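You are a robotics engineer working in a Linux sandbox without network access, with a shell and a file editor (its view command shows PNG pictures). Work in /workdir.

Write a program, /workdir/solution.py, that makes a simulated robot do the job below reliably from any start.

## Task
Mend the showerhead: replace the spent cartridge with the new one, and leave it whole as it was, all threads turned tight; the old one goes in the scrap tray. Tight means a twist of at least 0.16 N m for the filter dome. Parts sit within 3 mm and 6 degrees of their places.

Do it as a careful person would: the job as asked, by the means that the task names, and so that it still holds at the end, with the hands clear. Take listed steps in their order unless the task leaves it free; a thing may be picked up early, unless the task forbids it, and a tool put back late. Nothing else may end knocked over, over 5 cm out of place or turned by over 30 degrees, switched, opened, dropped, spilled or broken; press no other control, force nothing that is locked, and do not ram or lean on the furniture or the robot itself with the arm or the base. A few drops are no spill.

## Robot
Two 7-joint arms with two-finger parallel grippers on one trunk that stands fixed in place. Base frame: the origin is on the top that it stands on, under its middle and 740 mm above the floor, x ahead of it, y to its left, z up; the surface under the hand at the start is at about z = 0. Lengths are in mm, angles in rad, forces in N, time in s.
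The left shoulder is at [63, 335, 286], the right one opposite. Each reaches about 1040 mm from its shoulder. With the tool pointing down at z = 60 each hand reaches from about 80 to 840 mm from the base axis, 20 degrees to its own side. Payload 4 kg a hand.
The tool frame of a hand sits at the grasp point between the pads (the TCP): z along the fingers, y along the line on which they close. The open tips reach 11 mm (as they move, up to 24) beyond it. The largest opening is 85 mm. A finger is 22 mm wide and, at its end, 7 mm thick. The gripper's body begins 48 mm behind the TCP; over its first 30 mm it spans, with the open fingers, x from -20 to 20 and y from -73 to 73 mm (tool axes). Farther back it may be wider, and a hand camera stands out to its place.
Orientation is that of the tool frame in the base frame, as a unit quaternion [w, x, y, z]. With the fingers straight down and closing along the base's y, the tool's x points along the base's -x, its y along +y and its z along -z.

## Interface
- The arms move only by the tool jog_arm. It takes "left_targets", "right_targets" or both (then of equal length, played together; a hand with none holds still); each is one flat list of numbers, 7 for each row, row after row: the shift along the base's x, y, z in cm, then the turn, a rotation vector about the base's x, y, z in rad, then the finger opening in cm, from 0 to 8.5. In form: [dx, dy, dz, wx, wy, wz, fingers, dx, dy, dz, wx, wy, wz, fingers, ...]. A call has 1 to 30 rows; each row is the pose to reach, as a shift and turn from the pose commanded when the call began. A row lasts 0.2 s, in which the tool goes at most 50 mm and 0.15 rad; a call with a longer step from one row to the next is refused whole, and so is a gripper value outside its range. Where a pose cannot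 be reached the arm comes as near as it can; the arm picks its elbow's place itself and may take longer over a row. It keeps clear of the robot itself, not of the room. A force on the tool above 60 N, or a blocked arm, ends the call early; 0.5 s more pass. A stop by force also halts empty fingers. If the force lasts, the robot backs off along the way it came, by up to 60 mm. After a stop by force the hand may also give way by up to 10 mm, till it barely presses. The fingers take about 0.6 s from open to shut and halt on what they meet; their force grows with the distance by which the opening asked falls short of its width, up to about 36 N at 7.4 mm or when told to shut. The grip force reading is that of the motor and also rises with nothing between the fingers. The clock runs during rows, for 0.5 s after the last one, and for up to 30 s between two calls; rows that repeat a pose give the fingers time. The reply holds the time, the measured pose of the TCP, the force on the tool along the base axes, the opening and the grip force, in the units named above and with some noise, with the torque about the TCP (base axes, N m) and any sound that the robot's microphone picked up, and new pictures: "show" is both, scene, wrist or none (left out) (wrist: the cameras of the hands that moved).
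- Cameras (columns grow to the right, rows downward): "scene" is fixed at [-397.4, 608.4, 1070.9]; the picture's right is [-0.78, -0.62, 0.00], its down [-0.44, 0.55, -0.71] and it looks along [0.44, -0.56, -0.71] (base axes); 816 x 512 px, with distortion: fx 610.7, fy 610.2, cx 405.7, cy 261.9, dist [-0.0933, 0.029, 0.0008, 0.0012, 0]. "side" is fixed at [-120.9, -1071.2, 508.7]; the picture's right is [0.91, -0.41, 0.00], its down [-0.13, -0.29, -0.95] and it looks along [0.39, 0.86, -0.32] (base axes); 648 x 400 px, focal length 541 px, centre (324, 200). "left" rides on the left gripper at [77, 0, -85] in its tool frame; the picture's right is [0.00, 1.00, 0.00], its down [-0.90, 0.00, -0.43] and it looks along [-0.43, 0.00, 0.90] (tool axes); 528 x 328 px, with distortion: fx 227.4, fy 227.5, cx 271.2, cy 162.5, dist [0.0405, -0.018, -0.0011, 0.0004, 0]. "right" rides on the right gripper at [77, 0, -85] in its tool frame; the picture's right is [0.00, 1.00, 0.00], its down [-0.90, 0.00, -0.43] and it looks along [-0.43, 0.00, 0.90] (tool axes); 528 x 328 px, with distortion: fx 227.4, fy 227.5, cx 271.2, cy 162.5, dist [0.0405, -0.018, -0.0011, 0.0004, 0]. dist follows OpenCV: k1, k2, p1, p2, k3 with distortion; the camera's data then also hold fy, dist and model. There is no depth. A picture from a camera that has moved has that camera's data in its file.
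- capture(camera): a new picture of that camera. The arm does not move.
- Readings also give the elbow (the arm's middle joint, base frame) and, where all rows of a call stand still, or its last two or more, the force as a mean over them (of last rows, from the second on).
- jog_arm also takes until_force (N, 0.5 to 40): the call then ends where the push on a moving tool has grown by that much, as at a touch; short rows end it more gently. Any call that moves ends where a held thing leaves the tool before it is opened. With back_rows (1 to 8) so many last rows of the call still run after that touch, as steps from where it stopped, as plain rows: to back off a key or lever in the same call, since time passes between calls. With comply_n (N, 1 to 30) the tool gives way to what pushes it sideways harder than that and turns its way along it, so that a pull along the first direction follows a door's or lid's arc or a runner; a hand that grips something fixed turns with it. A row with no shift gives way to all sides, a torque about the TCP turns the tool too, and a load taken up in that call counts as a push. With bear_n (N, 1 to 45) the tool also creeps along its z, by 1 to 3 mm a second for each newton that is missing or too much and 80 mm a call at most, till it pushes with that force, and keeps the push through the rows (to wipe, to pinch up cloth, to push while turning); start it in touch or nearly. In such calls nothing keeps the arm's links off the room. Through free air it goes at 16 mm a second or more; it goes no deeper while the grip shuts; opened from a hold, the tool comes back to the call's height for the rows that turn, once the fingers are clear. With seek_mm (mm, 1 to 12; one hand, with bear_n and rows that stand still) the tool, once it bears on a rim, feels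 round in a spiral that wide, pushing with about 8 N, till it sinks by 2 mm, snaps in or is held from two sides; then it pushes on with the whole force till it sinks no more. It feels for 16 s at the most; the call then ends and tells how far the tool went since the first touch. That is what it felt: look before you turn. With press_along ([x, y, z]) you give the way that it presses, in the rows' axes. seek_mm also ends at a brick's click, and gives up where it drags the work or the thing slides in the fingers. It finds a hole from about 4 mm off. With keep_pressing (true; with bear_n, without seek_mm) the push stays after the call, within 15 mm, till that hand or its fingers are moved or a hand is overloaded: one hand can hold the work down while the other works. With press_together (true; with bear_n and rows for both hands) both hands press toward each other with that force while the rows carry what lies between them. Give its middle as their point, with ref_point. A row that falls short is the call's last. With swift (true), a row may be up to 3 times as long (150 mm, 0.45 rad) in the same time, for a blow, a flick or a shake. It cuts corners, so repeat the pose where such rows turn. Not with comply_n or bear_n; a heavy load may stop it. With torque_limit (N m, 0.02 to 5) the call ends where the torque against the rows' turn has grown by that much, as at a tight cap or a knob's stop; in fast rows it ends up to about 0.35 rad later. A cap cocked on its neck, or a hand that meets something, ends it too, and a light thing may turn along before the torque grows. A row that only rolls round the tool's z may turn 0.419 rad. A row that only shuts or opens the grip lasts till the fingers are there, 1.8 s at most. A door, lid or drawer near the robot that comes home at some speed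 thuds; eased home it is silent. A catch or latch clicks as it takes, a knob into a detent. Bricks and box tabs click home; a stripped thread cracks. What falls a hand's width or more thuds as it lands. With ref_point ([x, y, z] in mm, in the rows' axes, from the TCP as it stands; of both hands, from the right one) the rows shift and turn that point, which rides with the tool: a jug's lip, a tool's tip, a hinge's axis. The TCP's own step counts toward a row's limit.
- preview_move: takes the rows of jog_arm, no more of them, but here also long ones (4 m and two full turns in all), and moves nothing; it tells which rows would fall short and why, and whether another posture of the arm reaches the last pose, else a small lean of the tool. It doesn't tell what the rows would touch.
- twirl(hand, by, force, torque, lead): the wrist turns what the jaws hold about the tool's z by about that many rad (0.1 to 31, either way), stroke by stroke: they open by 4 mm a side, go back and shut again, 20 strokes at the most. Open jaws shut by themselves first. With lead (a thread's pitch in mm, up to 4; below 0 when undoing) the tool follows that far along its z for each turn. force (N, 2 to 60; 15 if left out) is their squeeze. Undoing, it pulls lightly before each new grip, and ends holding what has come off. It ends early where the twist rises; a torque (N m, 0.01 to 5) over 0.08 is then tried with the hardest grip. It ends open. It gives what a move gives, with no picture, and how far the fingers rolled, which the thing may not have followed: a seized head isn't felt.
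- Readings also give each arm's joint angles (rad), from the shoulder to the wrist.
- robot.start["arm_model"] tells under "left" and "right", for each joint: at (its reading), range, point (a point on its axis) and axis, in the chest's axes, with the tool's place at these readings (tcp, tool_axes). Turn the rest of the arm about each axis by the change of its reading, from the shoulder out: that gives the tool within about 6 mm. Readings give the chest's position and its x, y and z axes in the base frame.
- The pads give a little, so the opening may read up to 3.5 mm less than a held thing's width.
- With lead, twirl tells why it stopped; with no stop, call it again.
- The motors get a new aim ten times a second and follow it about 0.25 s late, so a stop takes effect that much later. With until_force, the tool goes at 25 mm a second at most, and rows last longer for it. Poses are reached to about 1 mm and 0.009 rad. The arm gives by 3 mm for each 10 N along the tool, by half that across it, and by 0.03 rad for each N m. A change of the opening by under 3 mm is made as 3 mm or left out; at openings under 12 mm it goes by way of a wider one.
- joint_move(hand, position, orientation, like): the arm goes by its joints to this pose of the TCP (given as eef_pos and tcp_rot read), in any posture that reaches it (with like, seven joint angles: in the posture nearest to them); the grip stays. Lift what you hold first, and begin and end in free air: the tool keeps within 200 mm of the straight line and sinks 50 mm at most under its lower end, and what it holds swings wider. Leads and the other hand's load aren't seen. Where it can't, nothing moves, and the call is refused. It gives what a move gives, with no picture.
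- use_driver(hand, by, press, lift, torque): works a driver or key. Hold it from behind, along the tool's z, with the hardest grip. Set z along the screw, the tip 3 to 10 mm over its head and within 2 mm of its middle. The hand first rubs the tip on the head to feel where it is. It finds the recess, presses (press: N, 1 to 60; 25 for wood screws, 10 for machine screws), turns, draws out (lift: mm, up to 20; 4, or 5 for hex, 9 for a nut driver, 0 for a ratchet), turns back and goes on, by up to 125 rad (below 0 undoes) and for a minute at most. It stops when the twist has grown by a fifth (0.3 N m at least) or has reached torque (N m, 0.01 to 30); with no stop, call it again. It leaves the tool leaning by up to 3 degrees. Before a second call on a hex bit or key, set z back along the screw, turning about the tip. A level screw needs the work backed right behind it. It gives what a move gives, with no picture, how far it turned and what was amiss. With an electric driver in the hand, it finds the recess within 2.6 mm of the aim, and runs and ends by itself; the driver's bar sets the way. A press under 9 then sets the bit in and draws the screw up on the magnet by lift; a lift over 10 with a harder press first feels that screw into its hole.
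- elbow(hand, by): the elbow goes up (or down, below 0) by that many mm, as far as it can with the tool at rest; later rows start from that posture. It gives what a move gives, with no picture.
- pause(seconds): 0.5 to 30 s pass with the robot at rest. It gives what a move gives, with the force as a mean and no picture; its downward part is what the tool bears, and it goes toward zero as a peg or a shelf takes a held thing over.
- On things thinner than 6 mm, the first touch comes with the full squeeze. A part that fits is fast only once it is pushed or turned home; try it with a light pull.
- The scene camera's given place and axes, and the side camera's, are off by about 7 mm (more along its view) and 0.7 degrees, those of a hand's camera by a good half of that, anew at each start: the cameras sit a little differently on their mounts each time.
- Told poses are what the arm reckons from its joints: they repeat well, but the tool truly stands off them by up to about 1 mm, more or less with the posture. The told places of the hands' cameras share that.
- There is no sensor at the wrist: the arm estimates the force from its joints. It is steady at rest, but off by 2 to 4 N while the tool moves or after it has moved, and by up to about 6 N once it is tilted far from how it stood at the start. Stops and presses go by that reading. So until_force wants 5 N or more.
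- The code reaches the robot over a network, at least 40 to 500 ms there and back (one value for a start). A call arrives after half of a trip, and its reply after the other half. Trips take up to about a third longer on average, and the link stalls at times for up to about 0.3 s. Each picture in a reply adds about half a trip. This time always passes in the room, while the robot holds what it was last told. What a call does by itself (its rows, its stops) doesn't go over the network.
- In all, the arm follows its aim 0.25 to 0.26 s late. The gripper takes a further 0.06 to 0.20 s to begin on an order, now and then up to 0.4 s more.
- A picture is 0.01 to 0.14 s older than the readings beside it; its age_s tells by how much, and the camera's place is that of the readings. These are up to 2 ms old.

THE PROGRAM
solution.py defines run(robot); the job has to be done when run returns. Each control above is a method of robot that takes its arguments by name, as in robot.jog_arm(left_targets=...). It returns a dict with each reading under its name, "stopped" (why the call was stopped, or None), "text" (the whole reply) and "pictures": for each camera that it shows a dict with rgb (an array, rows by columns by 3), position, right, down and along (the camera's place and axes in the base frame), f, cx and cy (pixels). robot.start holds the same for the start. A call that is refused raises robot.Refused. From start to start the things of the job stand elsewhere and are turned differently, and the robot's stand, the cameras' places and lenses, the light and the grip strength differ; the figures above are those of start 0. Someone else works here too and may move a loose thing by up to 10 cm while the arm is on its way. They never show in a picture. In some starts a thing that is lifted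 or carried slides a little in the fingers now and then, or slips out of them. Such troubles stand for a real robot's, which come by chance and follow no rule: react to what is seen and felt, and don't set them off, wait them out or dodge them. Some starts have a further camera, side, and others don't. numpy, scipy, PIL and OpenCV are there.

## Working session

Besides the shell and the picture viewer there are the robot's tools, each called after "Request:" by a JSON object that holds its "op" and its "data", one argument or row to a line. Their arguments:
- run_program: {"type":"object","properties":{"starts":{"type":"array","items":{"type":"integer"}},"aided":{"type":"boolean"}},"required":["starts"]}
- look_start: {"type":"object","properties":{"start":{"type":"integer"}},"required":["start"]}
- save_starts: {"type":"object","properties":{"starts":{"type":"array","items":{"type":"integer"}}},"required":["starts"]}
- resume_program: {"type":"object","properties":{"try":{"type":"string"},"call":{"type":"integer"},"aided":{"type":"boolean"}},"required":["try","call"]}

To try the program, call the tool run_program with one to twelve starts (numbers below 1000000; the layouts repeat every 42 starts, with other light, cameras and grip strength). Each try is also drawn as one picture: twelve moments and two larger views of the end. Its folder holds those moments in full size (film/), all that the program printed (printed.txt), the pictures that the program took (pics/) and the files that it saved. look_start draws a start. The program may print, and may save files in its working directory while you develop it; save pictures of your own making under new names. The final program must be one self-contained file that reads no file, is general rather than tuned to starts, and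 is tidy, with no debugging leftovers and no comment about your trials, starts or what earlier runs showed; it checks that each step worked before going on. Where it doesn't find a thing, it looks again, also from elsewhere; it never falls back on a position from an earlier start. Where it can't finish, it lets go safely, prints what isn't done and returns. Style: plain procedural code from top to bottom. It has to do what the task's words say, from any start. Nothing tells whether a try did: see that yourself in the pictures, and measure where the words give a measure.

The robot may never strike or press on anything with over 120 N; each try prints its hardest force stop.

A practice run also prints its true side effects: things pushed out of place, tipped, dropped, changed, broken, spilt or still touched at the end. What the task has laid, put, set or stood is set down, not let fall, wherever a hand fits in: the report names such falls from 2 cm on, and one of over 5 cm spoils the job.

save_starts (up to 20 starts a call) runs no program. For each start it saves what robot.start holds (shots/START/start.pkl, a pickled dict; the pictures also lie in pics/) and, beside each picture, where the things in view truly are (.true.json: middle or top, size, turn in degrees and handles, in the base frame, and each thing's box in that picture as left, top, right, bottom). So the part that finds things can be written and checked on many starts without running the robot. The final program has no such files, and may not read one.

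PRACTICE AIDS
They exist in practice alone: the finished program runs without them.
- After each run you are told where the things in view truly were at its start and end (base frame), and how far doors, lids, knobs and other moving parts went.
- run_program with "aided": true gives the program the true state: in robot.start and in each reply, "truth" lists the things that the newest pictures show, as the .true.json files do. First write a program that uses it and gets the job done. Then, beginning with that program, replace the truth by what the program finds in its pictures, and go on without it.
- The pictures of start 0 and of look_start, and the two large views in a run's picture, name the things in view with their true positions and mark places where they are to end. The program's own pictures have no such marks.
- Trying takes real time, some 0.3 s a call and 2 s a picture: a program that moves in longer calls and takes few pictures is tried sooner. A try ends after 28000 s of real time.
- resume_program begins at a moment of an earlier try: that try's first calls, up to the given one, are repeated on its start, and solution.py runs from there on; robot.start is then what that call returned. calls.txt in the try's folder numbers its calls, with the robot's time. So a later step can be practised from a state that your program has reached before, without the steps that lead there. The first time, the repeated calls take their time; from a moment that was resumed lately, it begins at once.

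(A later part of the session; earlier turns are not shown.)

```bash
cd /workdir && sed -n 1,480p solution.py
```

```text
"""Mend the showerhead: swap its spent filter cartridge for the new one.

Lengths are in mm and angles in rad, in the robot's base frame.
A hand's "stance" is (x, y, z, heading, lean): where its TCP is, which way its camera
stands out, and how far its wrist leans that way. The jaws always close along a level line.
A thing's "place" is (x, y, z, heading, tilt): where its middle is, and which way and
how far its axis is tipped.
"""
from types import SimpleNamespace

import cv2
import numpy as np
from scipy import ndimage
from scipy.optimize import least_squares
from scipy.spatial.distance import cdist
from scipy.spatial.transform import Rotation

HANDS = ('left', 'right')
UP = np.array([0.0, 0.0, 1.0, 0.0, 0.0])
QUARTER = np.pi / 2
NOSE_DOWN = 1.25 * QUARTER  # the tilt of a dome that lies on its shoulder and its nut
VIVID = ('blue', 'brown', 'red')
HEADINGS = np.arange(-np.pi, np.pi, np.pi / 12)
LEANS = (0, -0.3, 0.3, -0.55, 0.55, -0.8, 0.8)
NEW, SPENT = 'new cartridge', 'spent cartridge'
WHOLE = [NEW, 'cap', 'dome']  # the parts of the mended showerhead, from below

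UPPER_ARM, FOREARM, WRIST = 421, 314, 309
PALM = 48                # the palm lies so far behind the TCP
WIDE = 85                # the largest opening
HIGH = 360               # a TCP height that clears everything on the table
TALL = 290               # the height assumed for anything unknown on the table
MAST = [(0, 0, 0, 0, 54, 100), (-85, 0, 52, 0, 36, 112), (0, 0, -200, 0, 26, np.inf)]

THREAD_TURN = 15.8       # from the start of the dome's thread to its seat
THREAD_RISE = 5.0
THREAD_PITCH = 2.0
PRESS = 16               # N on the dome, so that the table holds the body against the twist
TIGHT = 0.3              # N m; well over what the job asks for
HARD_STOP = 0.45         # N m; only the very end of the thread gives such a twist
TRAY_FLOOR = 4
BARREL = 54              # about the length of a cartridge or the dome, up to its shoulder

CELL = 5                 # the table is mapped in cells of this size
GROUND = np.stack(np.meshgrid(np.arange(-400.0, 800, CELL), np.arange(-950.0, 950, CELL),
                              [0.0], indexing='ij'), -1)[:, :, 0]


def circle(radius, z, count=24):
    angles = np.arange(count) * 2 * np.pi / count
    return np.c_[radius * np.cos(angles), radius * np.sin(angles), np.full(count, z)]


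def drum(radius, low, high):
    return np.r_[circle(radius, low), circle(radius, high)]


def box(xs, ys, zs):
    return np.array([(x, y, z) for x in xs for y in ys for z in zs], float)


# Heights count from each thing's foot. "pieces" are convex and listed from below, each with
# whether it shows the thing's colour (upright chrome walls only mirror the table). "ring" is a
# crisp circle (radius, height), "seat" the foot's height in the showerhead, "entry" the height
# at which the foot starts to engage, "pinch" where the pads take hold, "girth" the width there
# and "slide" how far the part can slide down before it leaves the pads.
CARTRIDGE = dict(radius=20.5, height=66, seat=28, entry=62, pinch=44, girth=41, slide=22, ring=(20.5, 56),
                 pieces=[(drum(20.5, 0, 56), 1), (drum(9, 56, 66), 1)])
THINGS = {
    'body': SimpleNamespace(colour='chrome', radius=55, height=62, pinch=45, girth=56, ring=(55, 9),
                            pieces=[(drum(55, 0, 9), 0), (circle(55, 9), 1), (drum(28, 30, 62), 0)]),
    'tray': SimpleNamespace(colour='red', radius=62, height=30, ring=None,
                            pieces=[(np.r_[box((-75, 75), (-55, 55), (30,)),
                                           box((-68, 68), (-48, 48), (0,))], 1)]),
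    NEW: SimpleNamespace(colour='white', **CARTRIDGE),
    SPENT: SimpleNamespace(colour='brown', **CARTRIDGE),
    'cap': SimpleNamespace(colour='blue', radius=20.5, height=14, seat=84, entry=94, pinch=11, girth=41,
                           slide=14, ring=(17.5, 14), pieces=[(drum(20.5, 0, 14), 1)]),
    'dome': SimpleNamespace(colour='chrome', radius=28, height=83, seat=52 + THREAD_RISE, entry=98,
                            pinch=26, girth=56, slide=30, ring=(8.4, 83),
                            pieces=[(drum(28, 0, 44), 0), (circle(27, 45), 1),
                                    (drum(14, 56, 83), 0), (circle(13, 83), 1)]),
}
STRAINER = [(circle(18, 14), 0), (circle(14, 14), 2)]  # the cap's top face; 2 marks where the colour must not show

now = SimpleNamespace()  # the newest readings, and all that is known of the table


class Mishap(Exception):
    """A step went wrong and may be tried again."""


class Impasse(Exception):
    """The job cannot be finished."""


# ---------------------------------------------------------------- geometry

def tipped(heading, tilt):
    """Rotation matrices that tip z by `tilt` toward `heading`."""
    ch, sh, ct, st = np.cos(heading), np.sin(heading), np.cos(tilt), np.sin(tilt)
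    return np.stack([np.stack([ch * ct, -sh, ch * st], -1),
                     np.stack([sh * ct, ch, sh * st], -1),
                     np.stack([-st, 0 * st, ct], -1)], -2)


def attitude(stances):
    """The tool's axes, as columns, in each stance."""
    return tipped(stances[..., 3], stances[..., 4]) * [1, -1, -1]


def wrists(stances):
    return stances[..., :3] - WRIST * attitude(stances)[..., 2]


def wrapped(angle):
    return (angle + np.pi) % (2 * np.pi) - np.pi


def apart(one, other):
    """The level distance between places or stances."""
    return np.linalg.norm(np.asarray(one)[..., :2] - np.asarray(other)[..., :2], axis=-1)


def subdivide(corners, step, turn):
    """Evenly spaced stances along a line through the given ones."""
    corners = np.array(corners, float)
    moves = np.diff(corners, axis=0)
    rows = np.maximum(np.linalg.norm(moves[:, :3], axis=1) / step, np.hypot(*moves[:, 3:].T) / turn)
    marks = np.r_[0, np.cumsum(rows + 1e-9)]
    along = np.linspace(0, marks[-1], int(np.ceil(marks[-1])) + 1)
    return np.column_stack([np.interp(along, marks, column) for column in corners.T])


def climb(score, start, steps):
    """Pattern search for the highest score; returns it and where it is."""
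    best, value = start, score(start)
    for scale in (1, 0.5, 0.25, 0.125):
        for _ in range(12):
            trials = [best + sign * scale * step for step in steps for sign in (1, -1)]
            values = [score(trial) for trial in trials]
            if max(values) <= value:
                break
            best, value = trials[np.argmax(values)], max(values)
    return value, best


def points_of(name, place, points):
    """Points given in a thing's own frame, in the base frame."""
    return (points - [0, 0, THINGS[name].height / 2]) @ tipped(place[3], place[4]).T + place[:3]


def half_height(name, tilt):
    thing = THINGS[name]
    return thing.height / 2 * abs(np.cos(tilt)) + thing.radius * abs(np.sin(tilt))


def resting(name, xy, floor=0, heading=0, tilt=0):
    height = THINGS[name].radius if tilt == NOSE_DOWN else half_height(name, tilt)
    return np.array([xy[0], xy[1], floor + height, heading, tilt], float)


def seated(name, body=None):
    """The place of a part in the showerhead."""
    return resting(name, now.places['body'] if body is None else body, THINGS[name].seat + now.proud.get(name, 0))


def place_of(name):
    return seated(name) if name in now.stack else now.places[name]


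def top_of(name):
    """The height of a thing's top; for the body, with all that is stacked in it."""
    if name == 'body' and now.stack:
        return top_of(now.stack[-1])
    place = place_of(name)
    return place[2] + half_height(name, place[4])


def lies_long(name):
    """Whether a thing is a cartridge or the dome, lying on its side."""
    return name != 'cap' and place_of(name)[4] > 0


def in_tray(xy):
    tray = now.places['tray']
    local = (np.r_[xy[:2], 0] - tray[:3]) @ tipped(tray[3], 0.0)
    return abs(local[0]) < 70 and abs(local[1]) < 50


def is_held(name):
    return now.held is not None and now.held.name == name


def standing_about():
    """The loose things whose places are known."""
    return [name for name in now.places if name not in now.lost and name not in now.stack and not is_held(name)]


def accounted_for():
    """The loose things and the parts in the showerhead, as far as their places are known."""
    loose = standing_about()
    return loose + now.stack if 'body' in loose else loose


def unstack(name):
    """Stop counting a part as sitting in the showerhead."""
    now.places[name] = seated(name)
    now.stack.remove(name)
    now.proud.pop(name, 0)
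    now.secured.discard(name)
    now.askew.discard(name)


def lose(name):
    """Note that a thing is not where it was thought to be."""
    if name in now.stack:
        unstack(name)
    now.lost.add(name)


def refute(name):
    """Lose a thing, and be wary of finding it at the same place again."""
    now.refuted.append((name, place_of(name)))
    lose(name)


def count_askew(name):
    """Take a part to lie on the showerhead in some unknown way."""
    if name not in now.stack:
        now.stack.append(name)
    now.lost.discard(name)
    now.askew.add(name)
    now.proud[name] = (THINGS[name].entry - THINGS[name].seat) / 3


# ---------------------------------------------------------------- moving the arms

def act(control, **arguments):
    """Call one of the robot's controls, keep its readings and notice a part that got away."""
    try:
        now.reading = getattr(now.robot, control)(**arguments)
    except now.robot.Refused as refusal:
        raise Mishap(f'{control} was refused: {refusal}') from refusal
    held = now.held
    if held and ('left the tool' in (now.reading['stopped'] or '')
                 or width(held.hand) < THINGS[held.name].girth - 5):
        now.places[held.name] = resting(held.name, held_place())
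        now.held = None
        lose(held.name)
        raise Mishap(f'the {held.name} slipped out of the fingers')
    return now.reading['stopped']


def width(hand):
    return now.reading[hand + '_gripper_width']


def tool_pose(hand):
    w, x, y, z = now.reading[hand + '_tcp_rot']
    return np.array(now.reading[hand + '_eef_pos'], float), Rotation.from_quat([x, y, z, w]).as_matrix()


def other_than(hand):
    return HANDS[1 - HANDS.index(hand)]


def side(hand):
    return 1 if hand == 'left' else -1


def azimuth(hand, points):
    offset = np.asarray(points)[..., :2] - now.shoulder[hand][:2]
    return np.arctan2(offset[..., 1], offset[..., 0])


def stance_of(hand):
    """The measured stance, its heading counted so that the last joint's stop is never passed."""
    position, axes = tool_pose(hand)
    near = azimuth(hand, position - WRIST * axes[:, 2]) - side(hand) * now.reading[hand + '_joint angles'][6]
    heading = near + wrapped(np.arctan2(axes[0, 1], -axes[1, 1]) - near)
    return np.r_[position, heading, np.arctan2(-axes[2, 0], -axes[2, 2])]


def held_place():
    """Where the middle of the held part is."""
    position, axes = tool_pose(now.held.hand)
    return position + axes @ now.held.middle


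def rows_to(hand, stances):
    position, axes = tool_pose(hand)
    turns = Rotation.from_matrix(attitude(stances) @ axes.T).as_rotvec()
    for previous, turn in zip(turns, turns[1:]):
        if np.linalg.norm(turn - previous) > np.pi:  # carry on past half a turn
            turn *= 1 - 2 * np.pi / np.linalg.norm(turn)
    rows = np.c_[(stances[:, :3] - position) / 10, turns, np.full(len(stances), now.opening[hand] / 10)]
    return {hand + '_targets': rows.ravel().tolist()}


def stand_still(hand, rows, **options):
    return act('jog_arm', **{hand + '_targets': [0, 0, 0, 0, 0, 0, now.opening[hand] / 10] * rows}, **options)


def set_fingers(hand, opening):
    now.opening[hand] = float(min(opening, WIDE))
    stand_still(hand, 3)


def glide(hand, corners, step=35, touch=None):
    """Move through the given stances. With `touch` (N), tell whether a touch ended the move."""
    path = subdivide([stance_of(hand), *corners], step, 0.13)[1:]
    for first in range(0, len(path), 20):
        part = path[first:first + 20]
        stopped = act('jog_arm', **rows_to(hand, part), **({'until_force': touch} if touch else {}))
        if stopped and touch:
            return True
        miss = np.abs(stance_of(hand) - part[-1])
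        if stopped or miss[:3].max() > 12 or miss[3:].max() > 0.1:
            raise Mishap(f'the {hand} arm fell short: {stopped or "out of reach"}')
    return False


def feel_down(hand, stance, beyond):
    """Lower a hand until it touches, at most `beyond` under a stance. Tells whether it did.

    The force reading is rough, so an early touch counts only if it repeats, and being held up counts too.
    """
    last = np.inf
    while glide(hand, [stance - beyond * UP], step=3, touch=6):
        height = stance_of(hand)[2]
        if height < stance[2] + 2 or height > last - 1.5:
            return True
        last = height
    return stance_of(hand)[2] > stance[2] - beyond + 2.5


def posture(hand, stances):
    """Elbow-up joint angles for each stance, and how strained they are (inf: out of reach)."""
    axes = attitude(stances)
    wrist = wrists(stances) - now.shoulder[hand]
    span, bearing = np.linalg.norm(wrist, axis=1), np.arctan2(wrist[:, 1], wrist[:, 0])
    elbow = np.arccos(np.clip((span ** 2 - UPPER_ARM ** 2 - FOREARM ** 2) / (2 * UPPER_ARM * FOREARM), -1, 1))
    pitch = np.arccos(wrist[:, 2] / span) - np.arctan2(FOREARM * np.sin(elbow), UPPER_ARM + FOREARM * np.cos(elbow))
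    local = tipped(bearing, pitch + elbow).transpose(0, 2, 1) @ axes
    swivel = np.arctan2(local[:, 1, 2], local[:, 0, 2])
    bend = np.arccos(np.clip(local[:, 2, 2], -1, 1))
    roll = np.arctan2(-local[:, 2, 1], local[:, 2, 0])
    sign = side(hand)
    joints = np.c_[-sign * bearing, pitch, 0 * span, elbow, sign * swivel, bend, sign * roll]
    fits = ((span > 238) & (span < 730) & (pitch > -0.3) & (bend > 0.12 + 0.2 * abs(swivel)) & (bend < 2.0)
            & (abs(swivel) < 2.0) & (abs(roll) < 2.7) & (abs(bearing) < 2.3))
    strain = ((roll / 2.5) ** 2 + (swivel / 1.2) ** 2 + 3 * stances[:, 4] ** 2
              + 2 * np.exp((238 - span) / 30) + 2 * np.exp((span - 730) / 40))
    return joints, np.where(fits, strain, np.inf)


def mind_elbow(hand):
    """Raise an elbow that has swung out to the side, where it might meet the room."""
    bearing = azimuth(hand, wrists(stance_of(hand)))
    if abs((now.reading[hand + '_elbow'] - now.shoulder[hand]) @ [-np.sin(bearing), np.cos(bearing), 0]) > 60:
        act('elbow', hand=hand, by=300)


# ---------------------------------------------------------------- seeing

def ramp(values, low, high):
    return np.clip((values - low) / (high - low), 0, 1)


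def tones(rgb):
    """Red against blue, green against both, and lightness, all as logarithms."""
    red, green, blue = np.log(cv2.GaussianBlur(rgb.astype(np.float32), (0, 0), 0.7) + 8).transpose(2, 0, 1)
    return np.dstack([red - blue, green - (red + blue) / 2, (red + green + blue) / 3])


def table_tone(pictures):
    """The table is the bluest large surface that a camera sees."""
    pixels = np.concatenate([tones(picture['rgb'])[:190].reshape(-1, 3) for picture in pictures])
    pixels = pixels[pixels[:, 2] > np.median(pixels[:, 2]) - 0.5]
    return np.median(pixels[abs(pixels[:, 0] - np.percentile(pixels[:, 0], 12)) < 0.07], axis=0)


def camera_of(picture, mount):
    """A picture's camera, shifted and turned by the error of its mount."""
    axes = np.array([picture['right'], picture['down'], picture['along']]).T
    return SimpleNamespace(
        position=picture['position'] + axes @ mount[:3], axes=axes @ Rotation.from_rotvec(mount[3:]).as_matrix(),
        matrix=np.array([[picture['f'], 0, picture['cx']], [0, picture.get('fy', picture['f']), picture['cy']],
                         [0, 0, 1]]),
        dist=np.array(picture.get('dist', [0] * 5), float))


def project(camera, points):
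    local = (points - camera.position) @ camera.axes
    x, y = np.moveaxis(local[..., :2] / np.maximum(local[..., 2:], 1), -1, 0)
    k1, k2, p1, p2, k3 = camera.dist
    r2 = np.minimum(x * x + y * y, 3)
    radial = 1 + r2 * (k1 + r2 * (k2 + r2 * k3)) + 2 * (p1 * np.clip(y, -2, 2) + p2 * np.clip(x, -2, 2))
    bent = np.stack([x * radial + p2 * r2, y * radial + p1 * r2], -1)
    return bent * camera.matrix.diagonal()[:2] + camera.matrix[:2, 2]


def back_project(camera, pixels, z):
    """Where the rays through some pixels come down to the height z."""
    flat = cv2.undistortPoints(pixels.reshape(-1, 1, 2).astype(float), camera.matrix, camera.dist)[:, 0]
    rays = np.c_[flat, np.ones(len(flat))] @ camera.axes.T
    return (camera.position + rays * ((z - camera.position[2]) / rays[:, 2:]))[:, :2]


def sample(image, pixels):
    return ndimage.map_coordinates(image.astype(np.float32), [pixels[..., 1], pixels[..., 0]], order=1)


def fill(canvas, pixels, value):
    """Paint the convex hull of some pixels."""
    corners = np.round(np.clip(pixels, -3000, 3000) * 16).astype(np.int32)
    cv2.fillConvexPoly(canvas, cv2.convexHull(corners), value, cv2.LINE_8, 4)


def disc(radius):
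    return cv2.getStructuringElement(cv2.MORPH_ELLIPSE, (2 * radius + 1,) * 2)


def fingertip(opening):
    """How far the tips reach beyond the TCP."""
    return min(11 + (WIDE - opening) / 4, 24)


def snapshot(hand):
    picture = now.robot.capture(camera=hand)['pictures'][hand]
    return SimpleNamespace(hand=hand, picture=picture, tool=tool_pose(hand), opening=width(hand))


def robot_blocks():
    """Convex blocks round the mast and the arms' bases."""
    blocks = [drum(54, 0, 40), drum(46, 40, 80)] + [box(xs, (-30, 30), (75, 112)) for xs in ((-110, 0), (0, 80))]
    blocks += [drum(22, z, z + 40) - [0.33 * (z - 80), 0, 0] for z in range(100, 400, 40)]
    return blocks + [drum(48 if z < 200 else 85, z, z + 40) + shoulder * [1, 1, 0]
                     for shoulder in now.shoulder.values() for z in range(0, 360, 40)]


def develop(view):
    """Add a snapshot's camera, its colour classes and the pixels that the robot leaves clear."""
    view.camera = camera_of(view.picture, now.mount[view.hand])
    position, axes = view.tool
    half, tip = view.opening / 2, fingertip(view.opening) - 3
    blocks = [block * [1, sign, 1] for sign in (1, -1)
              for block in (box((-11, 11), (half, half + 10), (tip - 38, tip)),
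                            box((-19, 19), (half + 3, 72), (-62, tip - 36)))]
    blocks.append(box((-20, 20), (-40, 40), (-62, -PALM)))
    hidden = np.zeros(view.picture['rgb'].shape[:2], np.uint8)
    for block in blocks + ([now.held.rims] if now.held and now.held.hand == view.hand else []):
        fill(hidden, project(view.camera, position + block @ axes.T), 1)
    view.past_hand = cv2.dilate(hidden, disc(4)) == 0
    for block in robot_blocks():
        if ((block - view.camera.position) @ view.camera.axes[:, 2]).min() > 15:
            fill(hidden, project(view.camera, block), 1)
    view.clear = cv2.dilate(hidden, disc(4)) == 0

    tone = tones(view.picture['rgb']) - now.tone[view.hand]
    alike = view.clear & (abs(tone[..., 0]) < 0.07) & (abs(tone[..., 1]) < 0.035) & (tone[..., 2] > -0.7)
    drift = np.median(tone[alike], axis=0) if alike.sum() > 3000 else np.zeros(3)
    warm, green, light = (tone - drift).transpose(2, 0, 1)
    neutral, vivid = ramp(warm, 0.06, 0.18) * ramp(-warm, -0.75, -0.55), ramp(warm, 0.6, 0.85)
    view.colour = {'chrome': np.maximum(neutral, ramp(-light, 0.9, 1.2) * (1 - vivid) * ramp(warm, -0.2, -0.1)),
                   'white': cv2.morphologyEx(neutral * ramp(light, -0.7, -0.45), cv2.MORPH_CLOSE, disc(3)),
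                   'blue': ramp(-warm, 0.1, 0.3),
                   'red': vivid * ramp(-green, 0.14, 0.24),
                   'brown': vivid * ramp(green, -0.14, -0.06)}
    view.table = view.clear & (abs(warm) < 0.11) & (green > -0.04) & (light > -0.8)
    view.beyond = view.clear & (warm > 0.7)
    view.darkness = -light
    rgb = view.picture['rgb'].astype(np.float32) + 8
    view.warmth = rgb[..., 0] - np.exp(now.tone[view.hand][0] + drift[0]) * rgb[..., 2]
    return view


def covered_by(view, places):
    """The pixels that things may take up at these places."""
```

View /workdir/runs/068_start424/film.png

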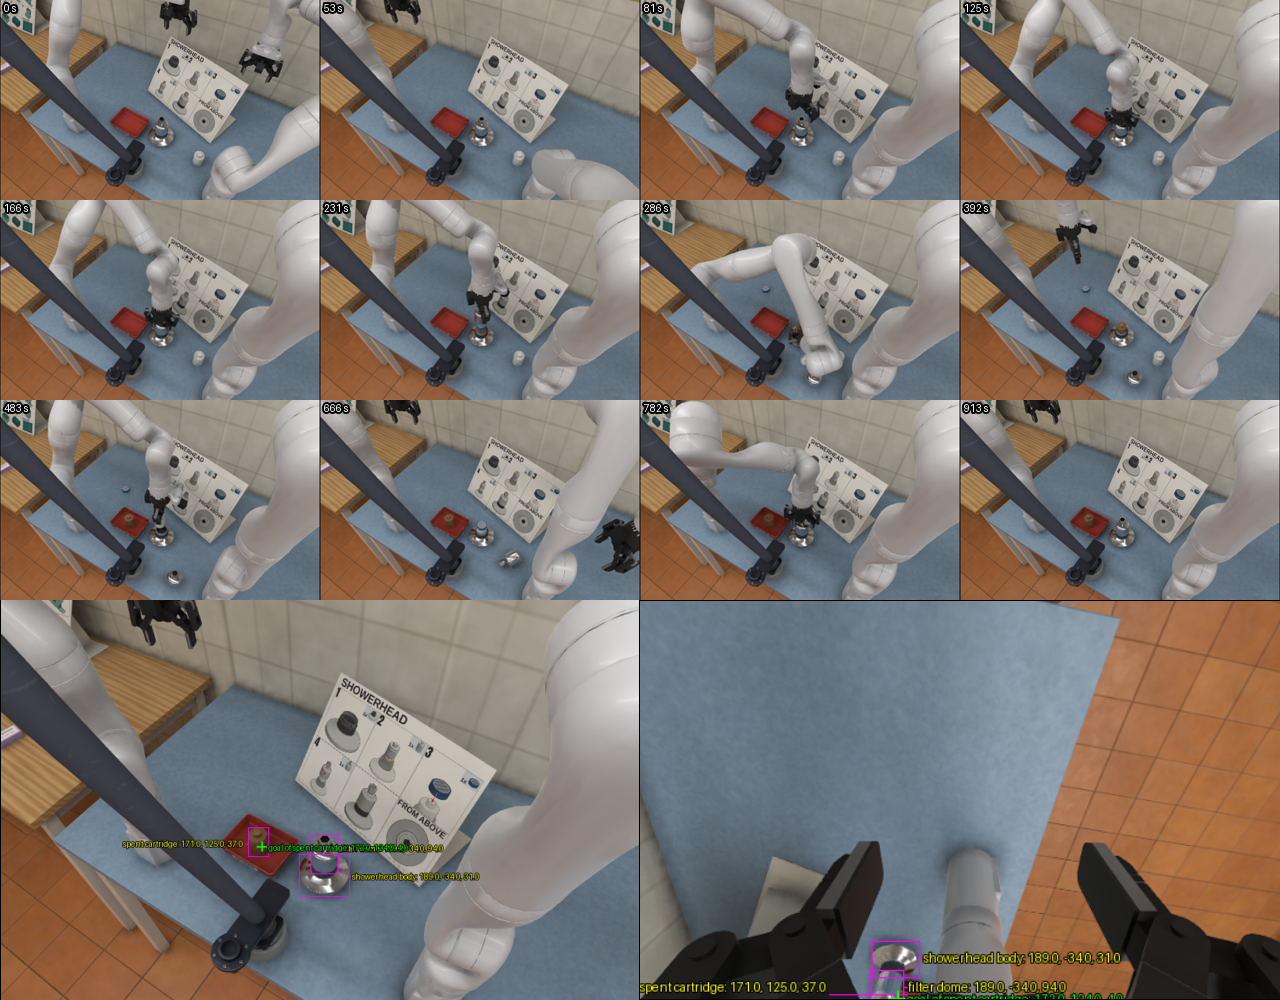

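```bash
cd /workdir && sed -n 480,960p solution.py
```

```text
    """The pixels that things may take up at these places."""
    canvas = np.zeros(view.clear.shape, np.uint8)
    for name, place in places.items():
        for piece, _ in THINGS[name].pieces:
            fill(canvas, project(view.camera, points_of(name, place, piece)), 1)
    return cv2.dilate(canvas, disc(2)) > 0


def appearance(name, place, camera):
    """The convex pieces that a thing shows to a camera, each with whether it shows the thing's colour."""
    thing, axes = THINGS[name], tipped(place[3], place[4])
    eye = (camera.position - place[:3]) @ axes + [0, 0, thing.height / 2]
    if name != 'dome':
        return thing.pieces + STRAINER if name == 'cap' and eye[2] > thing.height else thing.pieces
    if place[4] == 0:
        return thing.pieces[1:]
    pieces = [(drum(28, 0, 44), 0), (drum(22, 44, 52), 0), (drum(13, 68, 83), 0), (circle(28, 0), int(eye[2] < 0))]
    for radius, low, high in ((8, 54, 68), (13, 68, 83), (28, 0, 44)):
        wall = drum(radius, low, high)
        normals, rays = wall * [1, 1, 0] / radius, eye - wall
        facing = (rays * normals).sum(1)
        mirrors_room = (facing > 0) & ((2 * facing[:, None] * normals - rays) @ axes[2] > 0)
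        if mirrors_room.any():
            pieces.append((wall[mirrors_room], 1))
    return pieces


def shows_inlet(view, place):
    """The share of an upright dome's inlet that shows dark, or that the hand hides."""
    inlet, rim = project(view.camera, points_of('dome', place, np.array([circle(4, 83), circle(10.7, 83)])))
    darkness = sample(view.darkness, inlet)
    return np.mean((darkness > np.minimum(sample(view.darkness, rim) + 0.5, 0.9)) | (sample(view.past_hand, inlet) < 1))


def agreement(view, name, place, usable, caution):
    """How much more of its colour shows within a thing's outline than around it; -1 if out of sight.

    With `caution`, the share of the outline that cannot be seen counts against it.
    """
    thing = THINGS[name]
    offset, height = apart(place, view.camera.position), view.camera.position[2] - place[2]
    if offset > max(2.2 * height, 150):
        return -1
    outlines = [(project(view.camera, points_of(name, place, piece)), shows)
                for piece, shows in appearance(name, place, view.camera)]
    if name == 'body':
        outlines += [(project(view.camera, points_of(part, seated(part, place), piece)), 0)
                     for part in now.stack for piece, _ in THINGS[part].pieces]
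    pixels = np.concatenate([outline for outline, _ in outlines])
    band = max(2, int(6 * view.camera.matrix[0, 0] / np.linalg.norm(place[:3] - view.camera.position)))
    low, high = pixels.min(0) - band, pixels.max(0) + band + 1
    (left, top), (right, bottom) = np.clip([low, high], 0, usable.shape[::-1]).astype(int)
    in_frame = (right - left) * (bottom - top) / np.prod(high - low)
    if in_frame < (0.25 if apart(place, view.tool[0]) < 30 else 0.6):  # what is between the fingers looms large
        return -1
    inside, whole = np.zeros((2, bottom - top, right - left), np.uint8)
    for outline, shows in outlines:
        fill(inside, outline - (left, top), shows)
        fill(whole, outline - (left, top), 1)
    usable, colour = usable[top:bottom, left:right], view.colour[thing.colour][top:bottom, left:right]
    wider = cv2.dilate(whole, disc(band))
    within, around, amiss = usable & (inside == 1), usable & (wider > whole), usable & (inside == 2)
    if within.sum() < np.clip(0.5 * (inside == 1).sum(), 12, 600) or around.sum() < 12:
        return -1
    against = colour[around].mean() + colour[amiss].sum() / (amiss.sum() + 5)
    if name == 'dome' and place[4] == 0 and offset < 2 * (height - thing.height / 2):
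        against += 0.25 - 0.35 * shows_inlet(view, place)
    unseen = 1 - in_frame * usable[wider > 0].mean()
    return max(float(colour[within].mean() - against - caution * unseen), -0.9)


def likely_spots(view, name, usable):
    """A few spots on the table where a patch of a thing's colour and size shows."""
    thing = THINGS[name]
    height = {'body': 9, 'dome': 40}.get(name, thing.height / 2)
    pixels = project(view.camera, GROUND + [0, 0, height])
    colour = view.colour[thing.colour] * usable
    if name == 'cap':
        colour = cv2.dilate(colour, disc(4))  # from above, its colour is only a thin rim
    colour = sample(colour, pixels)
    reach = round(thing.radius / CELL)
    core, wide = (cv2.filter2D(colour, -1, disc(r) / disc(r).sum()) for r in (reach, 2 * reach))
    response = (core - wide) * now.top
    peaks = np.argwhere((response == ndimage.maximum_filter(response, reach + 2)) & (response > 0.15))
    return [GROUND[tuple(peak)] for peak in sorted(peaks, key=lambda peak: -response[tuple(peak)])[:5]]


def ways_to_rest(name, xy):
    if name == 'body':
        return [resting(name, xy)]
    if name == 'tray':
        return [resting(name, xy, heading=heading) for heading in HEADINGS[:12]]
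    floor = TRAY_FLOOR if 'tray' in now.places and in_tray(xy) else 0
    on_end = (0, np.pi) if name == 'cap' else (0,)
    on_side, off_centre = ((QUARTER, NOSE_DOWN), 20) if name == 'dome' else ((QUARTER,), 3)
    return ([resting(name, xy, floor, 0, tilt) for tilt in on_end]
            + [resting(name, xy + offset, floor, np.arctan2(offset[1], offset[0]), tilt)
               for tilt in on_side for offset in circle(off_centre, 0, 12)])


def ring_edge(view, name, place, reach):
    """Pixels on an upright thing's crisp circle, sought within `reach` of where it should be."""
    radius, z = THINGS[name].ring
    offsets = np.arange(-reach, reach + 0.1, 0.25)
    spokes = np.stack([points_of(name, place, circle(radius + offset, z, 72)) for offset in offsets], 1)
    pixels = project(view.camera, spokes)
    profile = sample(view.darkness if name == 'dome' else view.warmth, pixels)
    fall = -ndimage.gaussian_filter(profile, (0.7, 3), (0, 1), mode=('wrap', 'nearest'))
    spoke, steepest = np.arange(72), fall.argmax(1)
    edge, strength = pixels[spoke, steepest], fall[spoke, steepest]
    clear = view.past_hand if name in ('cap', 'dome') else view.clear
    return edge[(steepest > 0) & (steepest < len(offsets) - 1) & (sample(clear, edge) > 0.99)
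                & (strength > max(0.3 * np.percentile(strength, 75), 1e-3))]


def ring_misses(camera, name, place, edge):
    radius, z = THINGS[name].ring
    return apart(back_project(camera, edge, place[2] - THINGS[name].height / 2 + z), place) - radius


def pinpoint(view, name, place):
    """An upright thing's place, fitted to its crisp circle; None if the circle isn't there."""
    for reach in (5, 2):
        edge = ring_edge(view, name, place, reach)
        if len(edge) < 24:
            return None
        fit = least_squares(lambda xy: ring_misses(view.camera, name, np.r_[xy, place[2:]], edge),
                            place[:2], loss='cauchy', f_scale=0.6)
        place = np.r_[fit.x, place[2:]]
    return place if (abs(fit.fun) < 1.0).sum() >= 24 else None


def sprawls(view, name, place, usable):
    """Whether the patch of colour under a find reaches far beyond it, as at the corner of something large."""
    patches, _ = ndimage.label(usable & (view.colour[THINGS[name].colour] > 0.5))
    outline = covered_by(view, {name: place})
    patch = patches == np.bincount(patches[outline & (patches > 0)], minlength=1).argmax()
    return (patch & ~outline).sum() > 1.5 * outline.sum()


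def doubt(name, place, views, usable):
    """How much it speaks against a find that it lies where it cannot, or where something else was before."""
    refuted = any(other == name and apart(place, spot) < 20 for other, spot in now.refuted)
    in_body = name != 'body' and 'body' in standing_about() and apart(place, now.places['body']) < 48
    unsure = len(views) == 1 and (on_map(now.to_unknown, place) < 0 or sprawls(views[0], name, place, usable[0]))
    return 1.0 * (in_body or not on_map(now.top, place)) + 0.3 * refuted + 0.3 * unsure


def recognise(views, name, thorough):
    """Look for a thing in some views: (agreement, place), the agreement -1 if its place is out of sight."""
    others = {other: place_of(other) for other in accounted_for()
              if other not in (name, 'tray') and not (name == 'body' and other in now.stack)}
    colour = THINGS[name].colour
    usable = [view.clear & ~covered_by(view, others) | view.past_hand & (view.colour[colour] > 0.5) & (colour in VIVID)
              for view in views]

    def score(place, caution=0):
        values = np.array([agreement(view, name, place, mask, caution) for view, mask in zip(views, usable)])
        values = values[values > -1]
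        if not len(values):
            return -1
        return values.mean() + 0.04 * (len(values) - 1) - 0.08 * (place[4] > 0)

    def fitted(place):
        shifts = [np.r_[shift, 0, 0] for shift in circle(6, 0, 8)[:4]]
        turns = [np.array([0, 0, 0, 0.25, 0])] if name == 'tray' or 0 < place[4] < np.pi else []
        return climb(score, place, shifts + turns)

    fits = []
    if name in standing_about():
        if score(now.places[name]) == -1:
            return -1, None
        value, place = fitted(now.places[name])
        fits.append((value + 0.1, place))
        if thorough and name in (NEW, SPENT) and place[4]:  # only the nipple tells its top from its foot
            value, place = fitted(np.r_[points_of(name, place, np.array([0, 0, 23])), place[3] + np.pi, place[4]])
            fits.append((value + 0.08, place))
    if thorough or not fits or fits[0][0] < 0.6:
        guesses = [place for view, mask in zip(views, usable)
                   for spot in likely_spots(view, name, mask) for place in ways_to_rest(name, spot)]
        guesses.sort(key=lambda place: -score(place, 1))
        places = [fitted(place)[1] for tilt, count in ((0, 3 * len(views)), (QUARTER, 4), (NOSE_DOWN, 4), (np.pi, 2))
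                  for place in [guess for guess in guesses if guess[4] == tilt][:count]]
        finds = [(score(place, 1 / len(views)), place) for place in places]
        fits += [(max(value - doubt(name, place, views, usable) - 0.2 * (not thorough), 0), place)
                 for value, place in finds
                 if not any(rival > value and apart(place, other) < 20 for rival, other in finds)]
    return max(fits, key=lambda fit: fit[0], default=(0, None))


def chart(view):
    """Add the table top and the open floor that a view shows to the map."""
    pixels = project(view.camera, GROUND)
    near = apart(GROUND, view.camera.position) < 2 * view.camera.position[2]
    upright = {name: place_of(name) for name in accounted_for() if place_of(name)[4] == 0}
    known = view.clear & covered_by(view, upright)
    now.table |= near & (sample(view.table, pixels) > 0.9)
    now.open |= near & (sample(view.table | view.beyond | known, pixels) > 0.9)

    robot = np.min([apart(GROUND, spot) for spot in [(0, 0), *now.shoulder.values()]], axis=0) < 85
    patches, _ = ndimage.label(ndimage.binary_opening(now.open | robot, disc(1)))
    free = ndimage.binary_closing(patches == np.bincount(patches[patches > 0]).argmax(), disc(4))
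    room = np.zeros(free.shape, np.uint8)
    fill(room, np.argwhere(free | now.visited)[:, ::-1], 1)
    now.to_unknown = ndimage.distance_transform_edt(free) * CELL - 8
    now.to_wall = ndimage.distance_transform_edt(room) * CELL - 8
    table = ndimage.binary_opening(now.table, disc(1))
    now.top = ndimage.distance_transform_edt(ndimage.distance_transform_edt(~table) * CELL < 80) * CELL > 75
    now.to_edge = ndimage.distance_transform_edt(now.top & free) * CELL


def on_map(field, points):
    cells = np.round((points[..., :2] - GROUND[0, 0, :2]) / CELL).astype(int)
    return field[tuple(np.moveaxis(np.clip(cells, 0, np.array(field.shape) - 1), -1, 0))]


def foreground(view):
    """A view without the pixels in which something large and unknown on the map may show."""
    unknown = now.to_unknown < 0
    unknown &= ndimage.binary_dilation(ndimage.binary_erosion(unknown, disc(8)), disc(14))
    rows, columns = np.nonzero(view.clear & ~view.table)
    clear = view.clear.copy()
    for z in np.arange(0, min(TALL, view.camera.position[2]), 25):
        clear[rows, columns] &= ~on_map(unknown, back_project(view.camera, np.c_[columns, rows], z))
    return SimpleNamespace(**{**vars(view), 'clear': clear})


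def observe(hand, wanted=None):
    """Take a picture and bring the places of the things in it up to date; `view.seen` names them."""
    view = develop(snapshot(hand))
    view.seen = {'body'} if now.holder else set()
    for name in list(now.places):
        if name in now.stack or is_held(name) or name in view.seen or (now.holder and name != wanted):
            continue
        value, place = recognise([view], name, name == wanted)
        if -1 < value < 0.5 and name in (NEW, 'dome'):  # these blend with a pale thing behind them
            second = recognise([foreground(view)], name, name == wanted)
            value, place = second if second[0] > value else (value, place)
        if value >= 0.5:
            close = np.linalg.norm(place[:3] - view.camera.position) < 330
            exact = pinpoint(view, name, place) if close and place[4] == 0 and THINGS[name].ring else None
            now.places[name] = place if exact is None else exact
            now.lost.discard(name)
            view.seen.add(name)
        elif value > -1 and name == wanted and name not in now.lost:
            refute(name)
        elif value > 0.15 and name == wanted:
            now.hunches.append((value, place))
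    chart(view)
    return view


def pad_mount(views):
    """The shift of a hand's camera on its mount, from the edges of its own dark pads."""
    light = np.max([tones(view.picture['rgb'])[..., 2] for view in views], axis=0)
    light = np.minimum(light, np.median(light[:190]) - 0.3)
    position, axes = views[0].tool
    half = views[0].opening / 2
    ends, backs = box(np.arange(-8, 9, 2), (-half, half), (7.5,)), box((-11,), (-half, half), np.arange(-22, 5, 3))
    edges = np.r_[ends, backs]
    outward = np.r_[np.tile([0, 0, 1.5], (len(ends), 1)), np.tile([-1.2, 0, 0], (len(backs), 1))]
    points = position + np.stack([edges + outward, edges - outward]) @ axes.T
    camera = camera_of(views[0].picture, np.zeros(6))
    shift = np.zeros(3)
    for step, count in ((1, 14), (0.2, 7)):
        shifts = shift + box(*[step * np.arange(-count, count + 1)] * 3)
        outside, inside = sample(light, project(camera, points[:, None] - (shifts @ camera.axes.T)[:, None]))
        shift = shifts[(outside - inside).mean(1).argmax()]
    return np.r_[shift, 0, 0, 0]


def fit_mount(views, rings):
    """Refine a camera's mount from views of the showerhead's circles. Tells whether they agree."""
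    hand, first = views[0].hand, views[0]
    start = now.mount[hand]
    pads = first.tool[0] + box((-11,), (-42.5, 42.5), (-20, 7.5)) @ first.tool[1].T
    pad_pixels = project(camera_of(first.picture, start), pads)
    guess = np.r_[start, now.places['body'][:2]]

    def misses(values):
        cameras = [camera_of(view.picture, values[:6]) for view in views]
        parts = [ring_misses(cameras[index], name, resting(name, values[6:], floor), edge) / 0.6
                 for index, name, floor, edge in edges]
        return np.concatenate([*parts, (project(cameras[0], pads) - pad_pixels).ravel(), values[3:6] / 0.007])

    for reach in (6, 3, 2):
        for view in views:
            view.camera = camera_of(view.picture, guess[:6])
        edges = [(index, name, floor, ring_edge(view, name, resting(name, guess[6:], floor), reach))
                 for index, view in enumerate(views) for name, floor in rings]
        if min(len(edge) for *_, edge in edges) < 20:
            return False
        fit = least_squares(misses, guess, loss='soft_l1', x_scale=[1, 1, 1, 0.004, 0.004, 0.004, 1, 1])
        guess = fit.x
    if np.median(abs(fit.fun)) > 0.9:
        return False
    now.mount[hand], now.places['body'][:2] = guess[:6], guess[6:]
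    return True


# ---------------------------------------------------------------- planning

def hand_shape(opening, held=None):
    """Upright drums (x, y, z, radius, depth) round the hand and what it holds, in the tool's frame."""
    half, tip = opening / 2, fingertip(opening)
    finger = np.array([(6, half + 3, tip - 5, 5), (-6, half + 3, tip - 5, 5), (0, half + 8, tip - 28, 12),
                       (0, 0.55 * half + 30, -45, 20), (0, 0.3 * half + 38, -78, 20), (58, 28, -152, 22)])
    balls = np.r_[finger, finger * [1, -1, 1, 1],
                  [(0, 0, -90, 40), (0, 0, -135, 40), (0, 0, -185, 42), (0, 0, -245, 44), (0, 0, -WRIST, 55),
                   (82, 0, -97, 22), (55, 0, -110, 12), (-45, 0, -92, 20), (-45, 0, -115, 20)]]
    shape = np.c_[balls, balls[:, 3]]
    if held:
        shape = np.r_[shape, np.c_[held.rims[::2], np.tile([3, held.leeway], (len(held.rims[::2]), 1))]]
    return shape


def arm_balls(hand, stances, opening, held=None):
    """Balls (x, y, z, radius) round the hand, what it holds and the forearm, which may swing, for each stance."""
    shape, joints = hand_shape(opening, held), posture(hand, stances)[0]
    centres = shape[:, :3] @ attitude(stances).transpose(0, 2, 1) + stances[:, None, :3]
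    wrist = wrists(stances)
    elbow = now.shoulder[hand] + UPPER_ARM * tipped(-side(hand) * joints[:, 0], joints[:, 1])[:, :, 2]
    forearm = wrist[:, None] + (elbow - wrist)[:, None] * np.linspace(0.2, 1, 5)[:, None]
    radii = np.tile(np.r_[shape[:, 3], np.linspace(55, 80, 5)], (len(stances), 1))
    return np.dstack([np.concatenate([centres, forearm], 1), radii])


def between_arms(balls, others):
    """The least gap between each of one arm's sets of balls and each of the other's."""
    flat, flat_others = balls.reshape(-1, 4), others.reshape(-1, 4)
    spans = cdist(flat[:, :3], flat_others[:, :3]) - flat[:, 3:] - flat_others[:, 3]
    return spans.reshape(*balls.shape[:2], *others.shape[:2]).min((1, 3))


def crowding(hand, stances, others):
    """The cost of a hand's rising from each of its stances, beside each stance of the other hand."""
    beside = arm_balls(other_than(hand), others, THINGS['body'].girth)
    gap = np.min([between_arms(arm_balls(hand, stances + rise * UP, 63), beside) for rise in (0, 35, 70)], axis=0)
    own, other = (np.arctan2(wrist[:, 1], wrist[:, 0]) for wrist in (wrists(stances), wrists(others)))
    crossed = side(hand) * (own[:, None] - other) < 0
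    return np.where(gap < 5, np.inf, np.interp(gap, (5, 9, 30), (6, 2.5, 0)) + 4 * crossed)


def obstacles(ignore=()):
    """What stands on the table, as level capsules (x0, y0, x1, y1, radius, top)."""
    capsules = MAST + [(*shoulder[:2], *shoulder[:2], 52, np.inf) for shoulder in now.shoulder.values()]
    for name in set(standing_about()) - set(ignore):
        place, thing = now.places[name], THINGS[name]
        if name == 'tray':
            corners = points_of(name, place, box((-71, 71), (-51, 51), (0,))[[0, 1, 3, 2, 0]])[:, :2]
            capsules += [(*one, *other, 4, thing.height) for one, other in zip(corners, corners[1:])]
        elif name == 'body':
            capsules += [(*place[:2], *place[:2], radius, z) for radius, z in ((55, 14), (44, 30), (28, top_of(name)))]
        else:
            inset = min(thing.radius, thing.height) / 2
            ends = points_of(name, place, box((0,), (0,), (inset, thing.height - inset)))[:, :2]
            capsules.append((*ends[0], *ends[1], thing.radius, top_of(name)))
    return np.array(capsules)


def gaps(points, capsules):
    """The level distance from each point to each capsule."""
    offset, along = points[..., None, :2] - capsules[:, :2], capsules[:, 2:4] - capsules[:, :2]
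    share = np.clip((offset * along).sum(-1) / np.maximum((along ** 2).sum(-1), 1e-9), 0, 1)
    return np.linalg.norm(offset - share[..., None] * along, axis=-1) - capsules[:, 4]


def least_height(stances, shape, margin, ignore=(), extra=()):
    """The lowest z at which the hand is clear, also of some extra capsules, for the other values of each stance."""
    centres = shape[:, :3] @ attitude(stances).transpose(0, 2, 1) + stances[:, None, :3] * [1, 1, 0]
    reach, capsules = shape[:, 3] + margin - now.waived, np.array([*obstacles(ignore), *extra])
    below = np.where(gaps(centres, capsules) < reach[:, None], capsules[:, 5], 0).max(-1)
    below = np.where(on_map(now.to_unknown, centres) < reach, np.maximum(below, TALL), below)
    below = np.where(on_map(now.to_wall, centres) < reach, np.inf, below)
    return (below + shape[:, 4] - centres[..., 2]).max(-1)


def route(hand, goal, other_at=None, start=None, held=None):
    """A clear path for a hand to a stance, low if it carries a part; None if there is none.

    Where the other hand is, where this one starts and what it holds are as they are now, unless given.
    """
    start = stance_of(hand) if start is None else start
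    held = now.held if now.held and now.held.hand == hand else held
    opening = THINGS[held.name].girth if held else max(width(hand), now.opening[hand])
    shape = hand_shape(opening, held)
    other = other_than(hand)
    beside = arm_balls(other, (stance_of(other) if other_at is None else other_at)[None], width(other))
    knuckles = [(x, y, x, y, radius, z + radius / 2) for x, y, z, radius in beside[0] if held and z < 120]
    middle = (start + goal) / 2
    rings = [(middle, 70), (middle, 150), (middle, 250), (start if held else goal, 60)]
    detours = [centre + np.r_[offset, 0, 0] for centre, radius in rings for offset in circle(radius, 0, 8)]
    best, least, cruise = None, np.inf, 0 if held else 170
    for via in [middle, *detours, goal + 60 * UP]:
        for corners in ([start, via, goal], [start, np.r_[via[:3], start[3:]], np.r_[via[:3], goal[3:]], goal]):
            path = subdivide(corners, 10, 0.1)
            floor = least_height(path, shape, 18)
            narrow = floor > np.maximum(path[:, 2], TALL - 90)
            floor = np.maximum(np.where(narrow, 0, floor), least_height(path, shape, 4, extra=knuckles)) + 6
            way = np.r_[0, np.cumsum(np.maximum(apart(path[1:], path[:-1]), 60 * abs(np.diff(path[:, 3]))))]
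            floor[np.logical_and.accumulate(np.isinf(floor)) & (way < 25)] = start[2]  # a tight spot may be left
            if held:
                path[:, 2] = min(start[2], goal[2])
            else:
                floor = np.maximum(floor, np.minimum(cruise, np.minimum(start[2] + way, goal[2] + way[-1] - way)))
            if floor.max() > HIGH + 40:
                continue
            slopes = floor - 1.5 * np.maximum(abs(way[:, None] - way) - 10, 0)
            path[:, 2] = np.maximum(path[:, 2], slopes.max(1))
            joints, strain = posture(hand, path[1:])
            if np.isinf(strain[2:]).any() or abs(np.diff(joints, axis=0)).max(initial=0) > 0.7:
                continue
            gap = between_arms(arm_balls(hand, path, opening, held), beside)[:, 0]
            if gap.min() < min(0, gap[0] - 5):
                continue
            berth = np.minimum(np.minimum(gap[0] + way / 4, gap[-1] + (way[-1] - way) / 4) - 2, 20)
            squeeze = narrow.sum() + max((berth - gap).max(), 0)
            cost = way[-1] + 30 * squeeze + (3 if held else 1) * path[:, 2].max()
            if cost < least:
                best, least = np.r_[path, [goal]], cost
            if via is middle and not squeeze and path[:, 2].max() < max(start[2], goal[2], cruise) + 15:
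                return best
    return best


def travel(hand, goal):
    path = route(hand, goal)
    if path is None:
        raise Mishap(f'there is no clear way for the {hand} hand')
    if glide(hand, path, touch=14 if now.waived else None):
        raise Mishap(f'the {hand} hand met something on its way')


def previews_well(paths):
    """Whether the hands can follow their paths, one after the other, without meeting a stop or the robot."""
    targets = {}
    for turn, (hand, path) in enumerate(paths.items()):
        rows = subdivide([stance_of(hand), *path], 10, 0.05)
        progress = np.clip(np.linspace(0, len(paths), 31)[1:] - turn, 0, 1)
        targets.update(rows_to(hand, rows[np.round(progress * (len(rows) - 1)).astype(int)]))
    try:
        return 'fall short' not in now.robot.preview_move(**targets)['text']
    except now.robot.Refused:
        return False


def rise_to(hand, height):
    """Go straight up to a height or, where the arm would get stuck on the way, half as far as it can."""
    stance = stance_of(hand)
    for z in np.arange(height, stance[2] + 5, -15):
        above = np.r_[stance[:2], z, stance[3:]]
        if previews_well({hand: [above]}):
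            glide(hand, [above if z == height else (stance + above) / 2])
            return


def park(hand):
    """Fold an arm away, high up and as far out to its own side as the room allows. Tells whether it could."""
    if hand in now.parked:
        return True
    mind_elbow(hand)
    for angle in side(hand) * np.radians(np.arange(100, -61, -20)):
        stance = np.r_[now.shoulder[hand][:2] + 290 * np.array([np.cos(angle), np.sin(angle)]), HIGH, angle, 0]
        if least_height(stance[None], hand_shape(WIDE), 30)[0] < HIGH:
            path = route(hand, stance)
            if path is not None and previews_well({hand: path}):
                for first in range(0, len(path), 30):
                    glide(hand, path[first:first + 30], step=45)
                    mind_elbow(hand)
                now.parked.add(hand)
                return True
    return False


def make_way_for(hand):
    other = other_than(hand)
    if not (other == now.holder or park(other) or (park(hand) and park(other))):
        raise Mishap(f'there is no room to park the {other} arm')
    now.parked.discard(hand)
    mind_elbow(hand)
```

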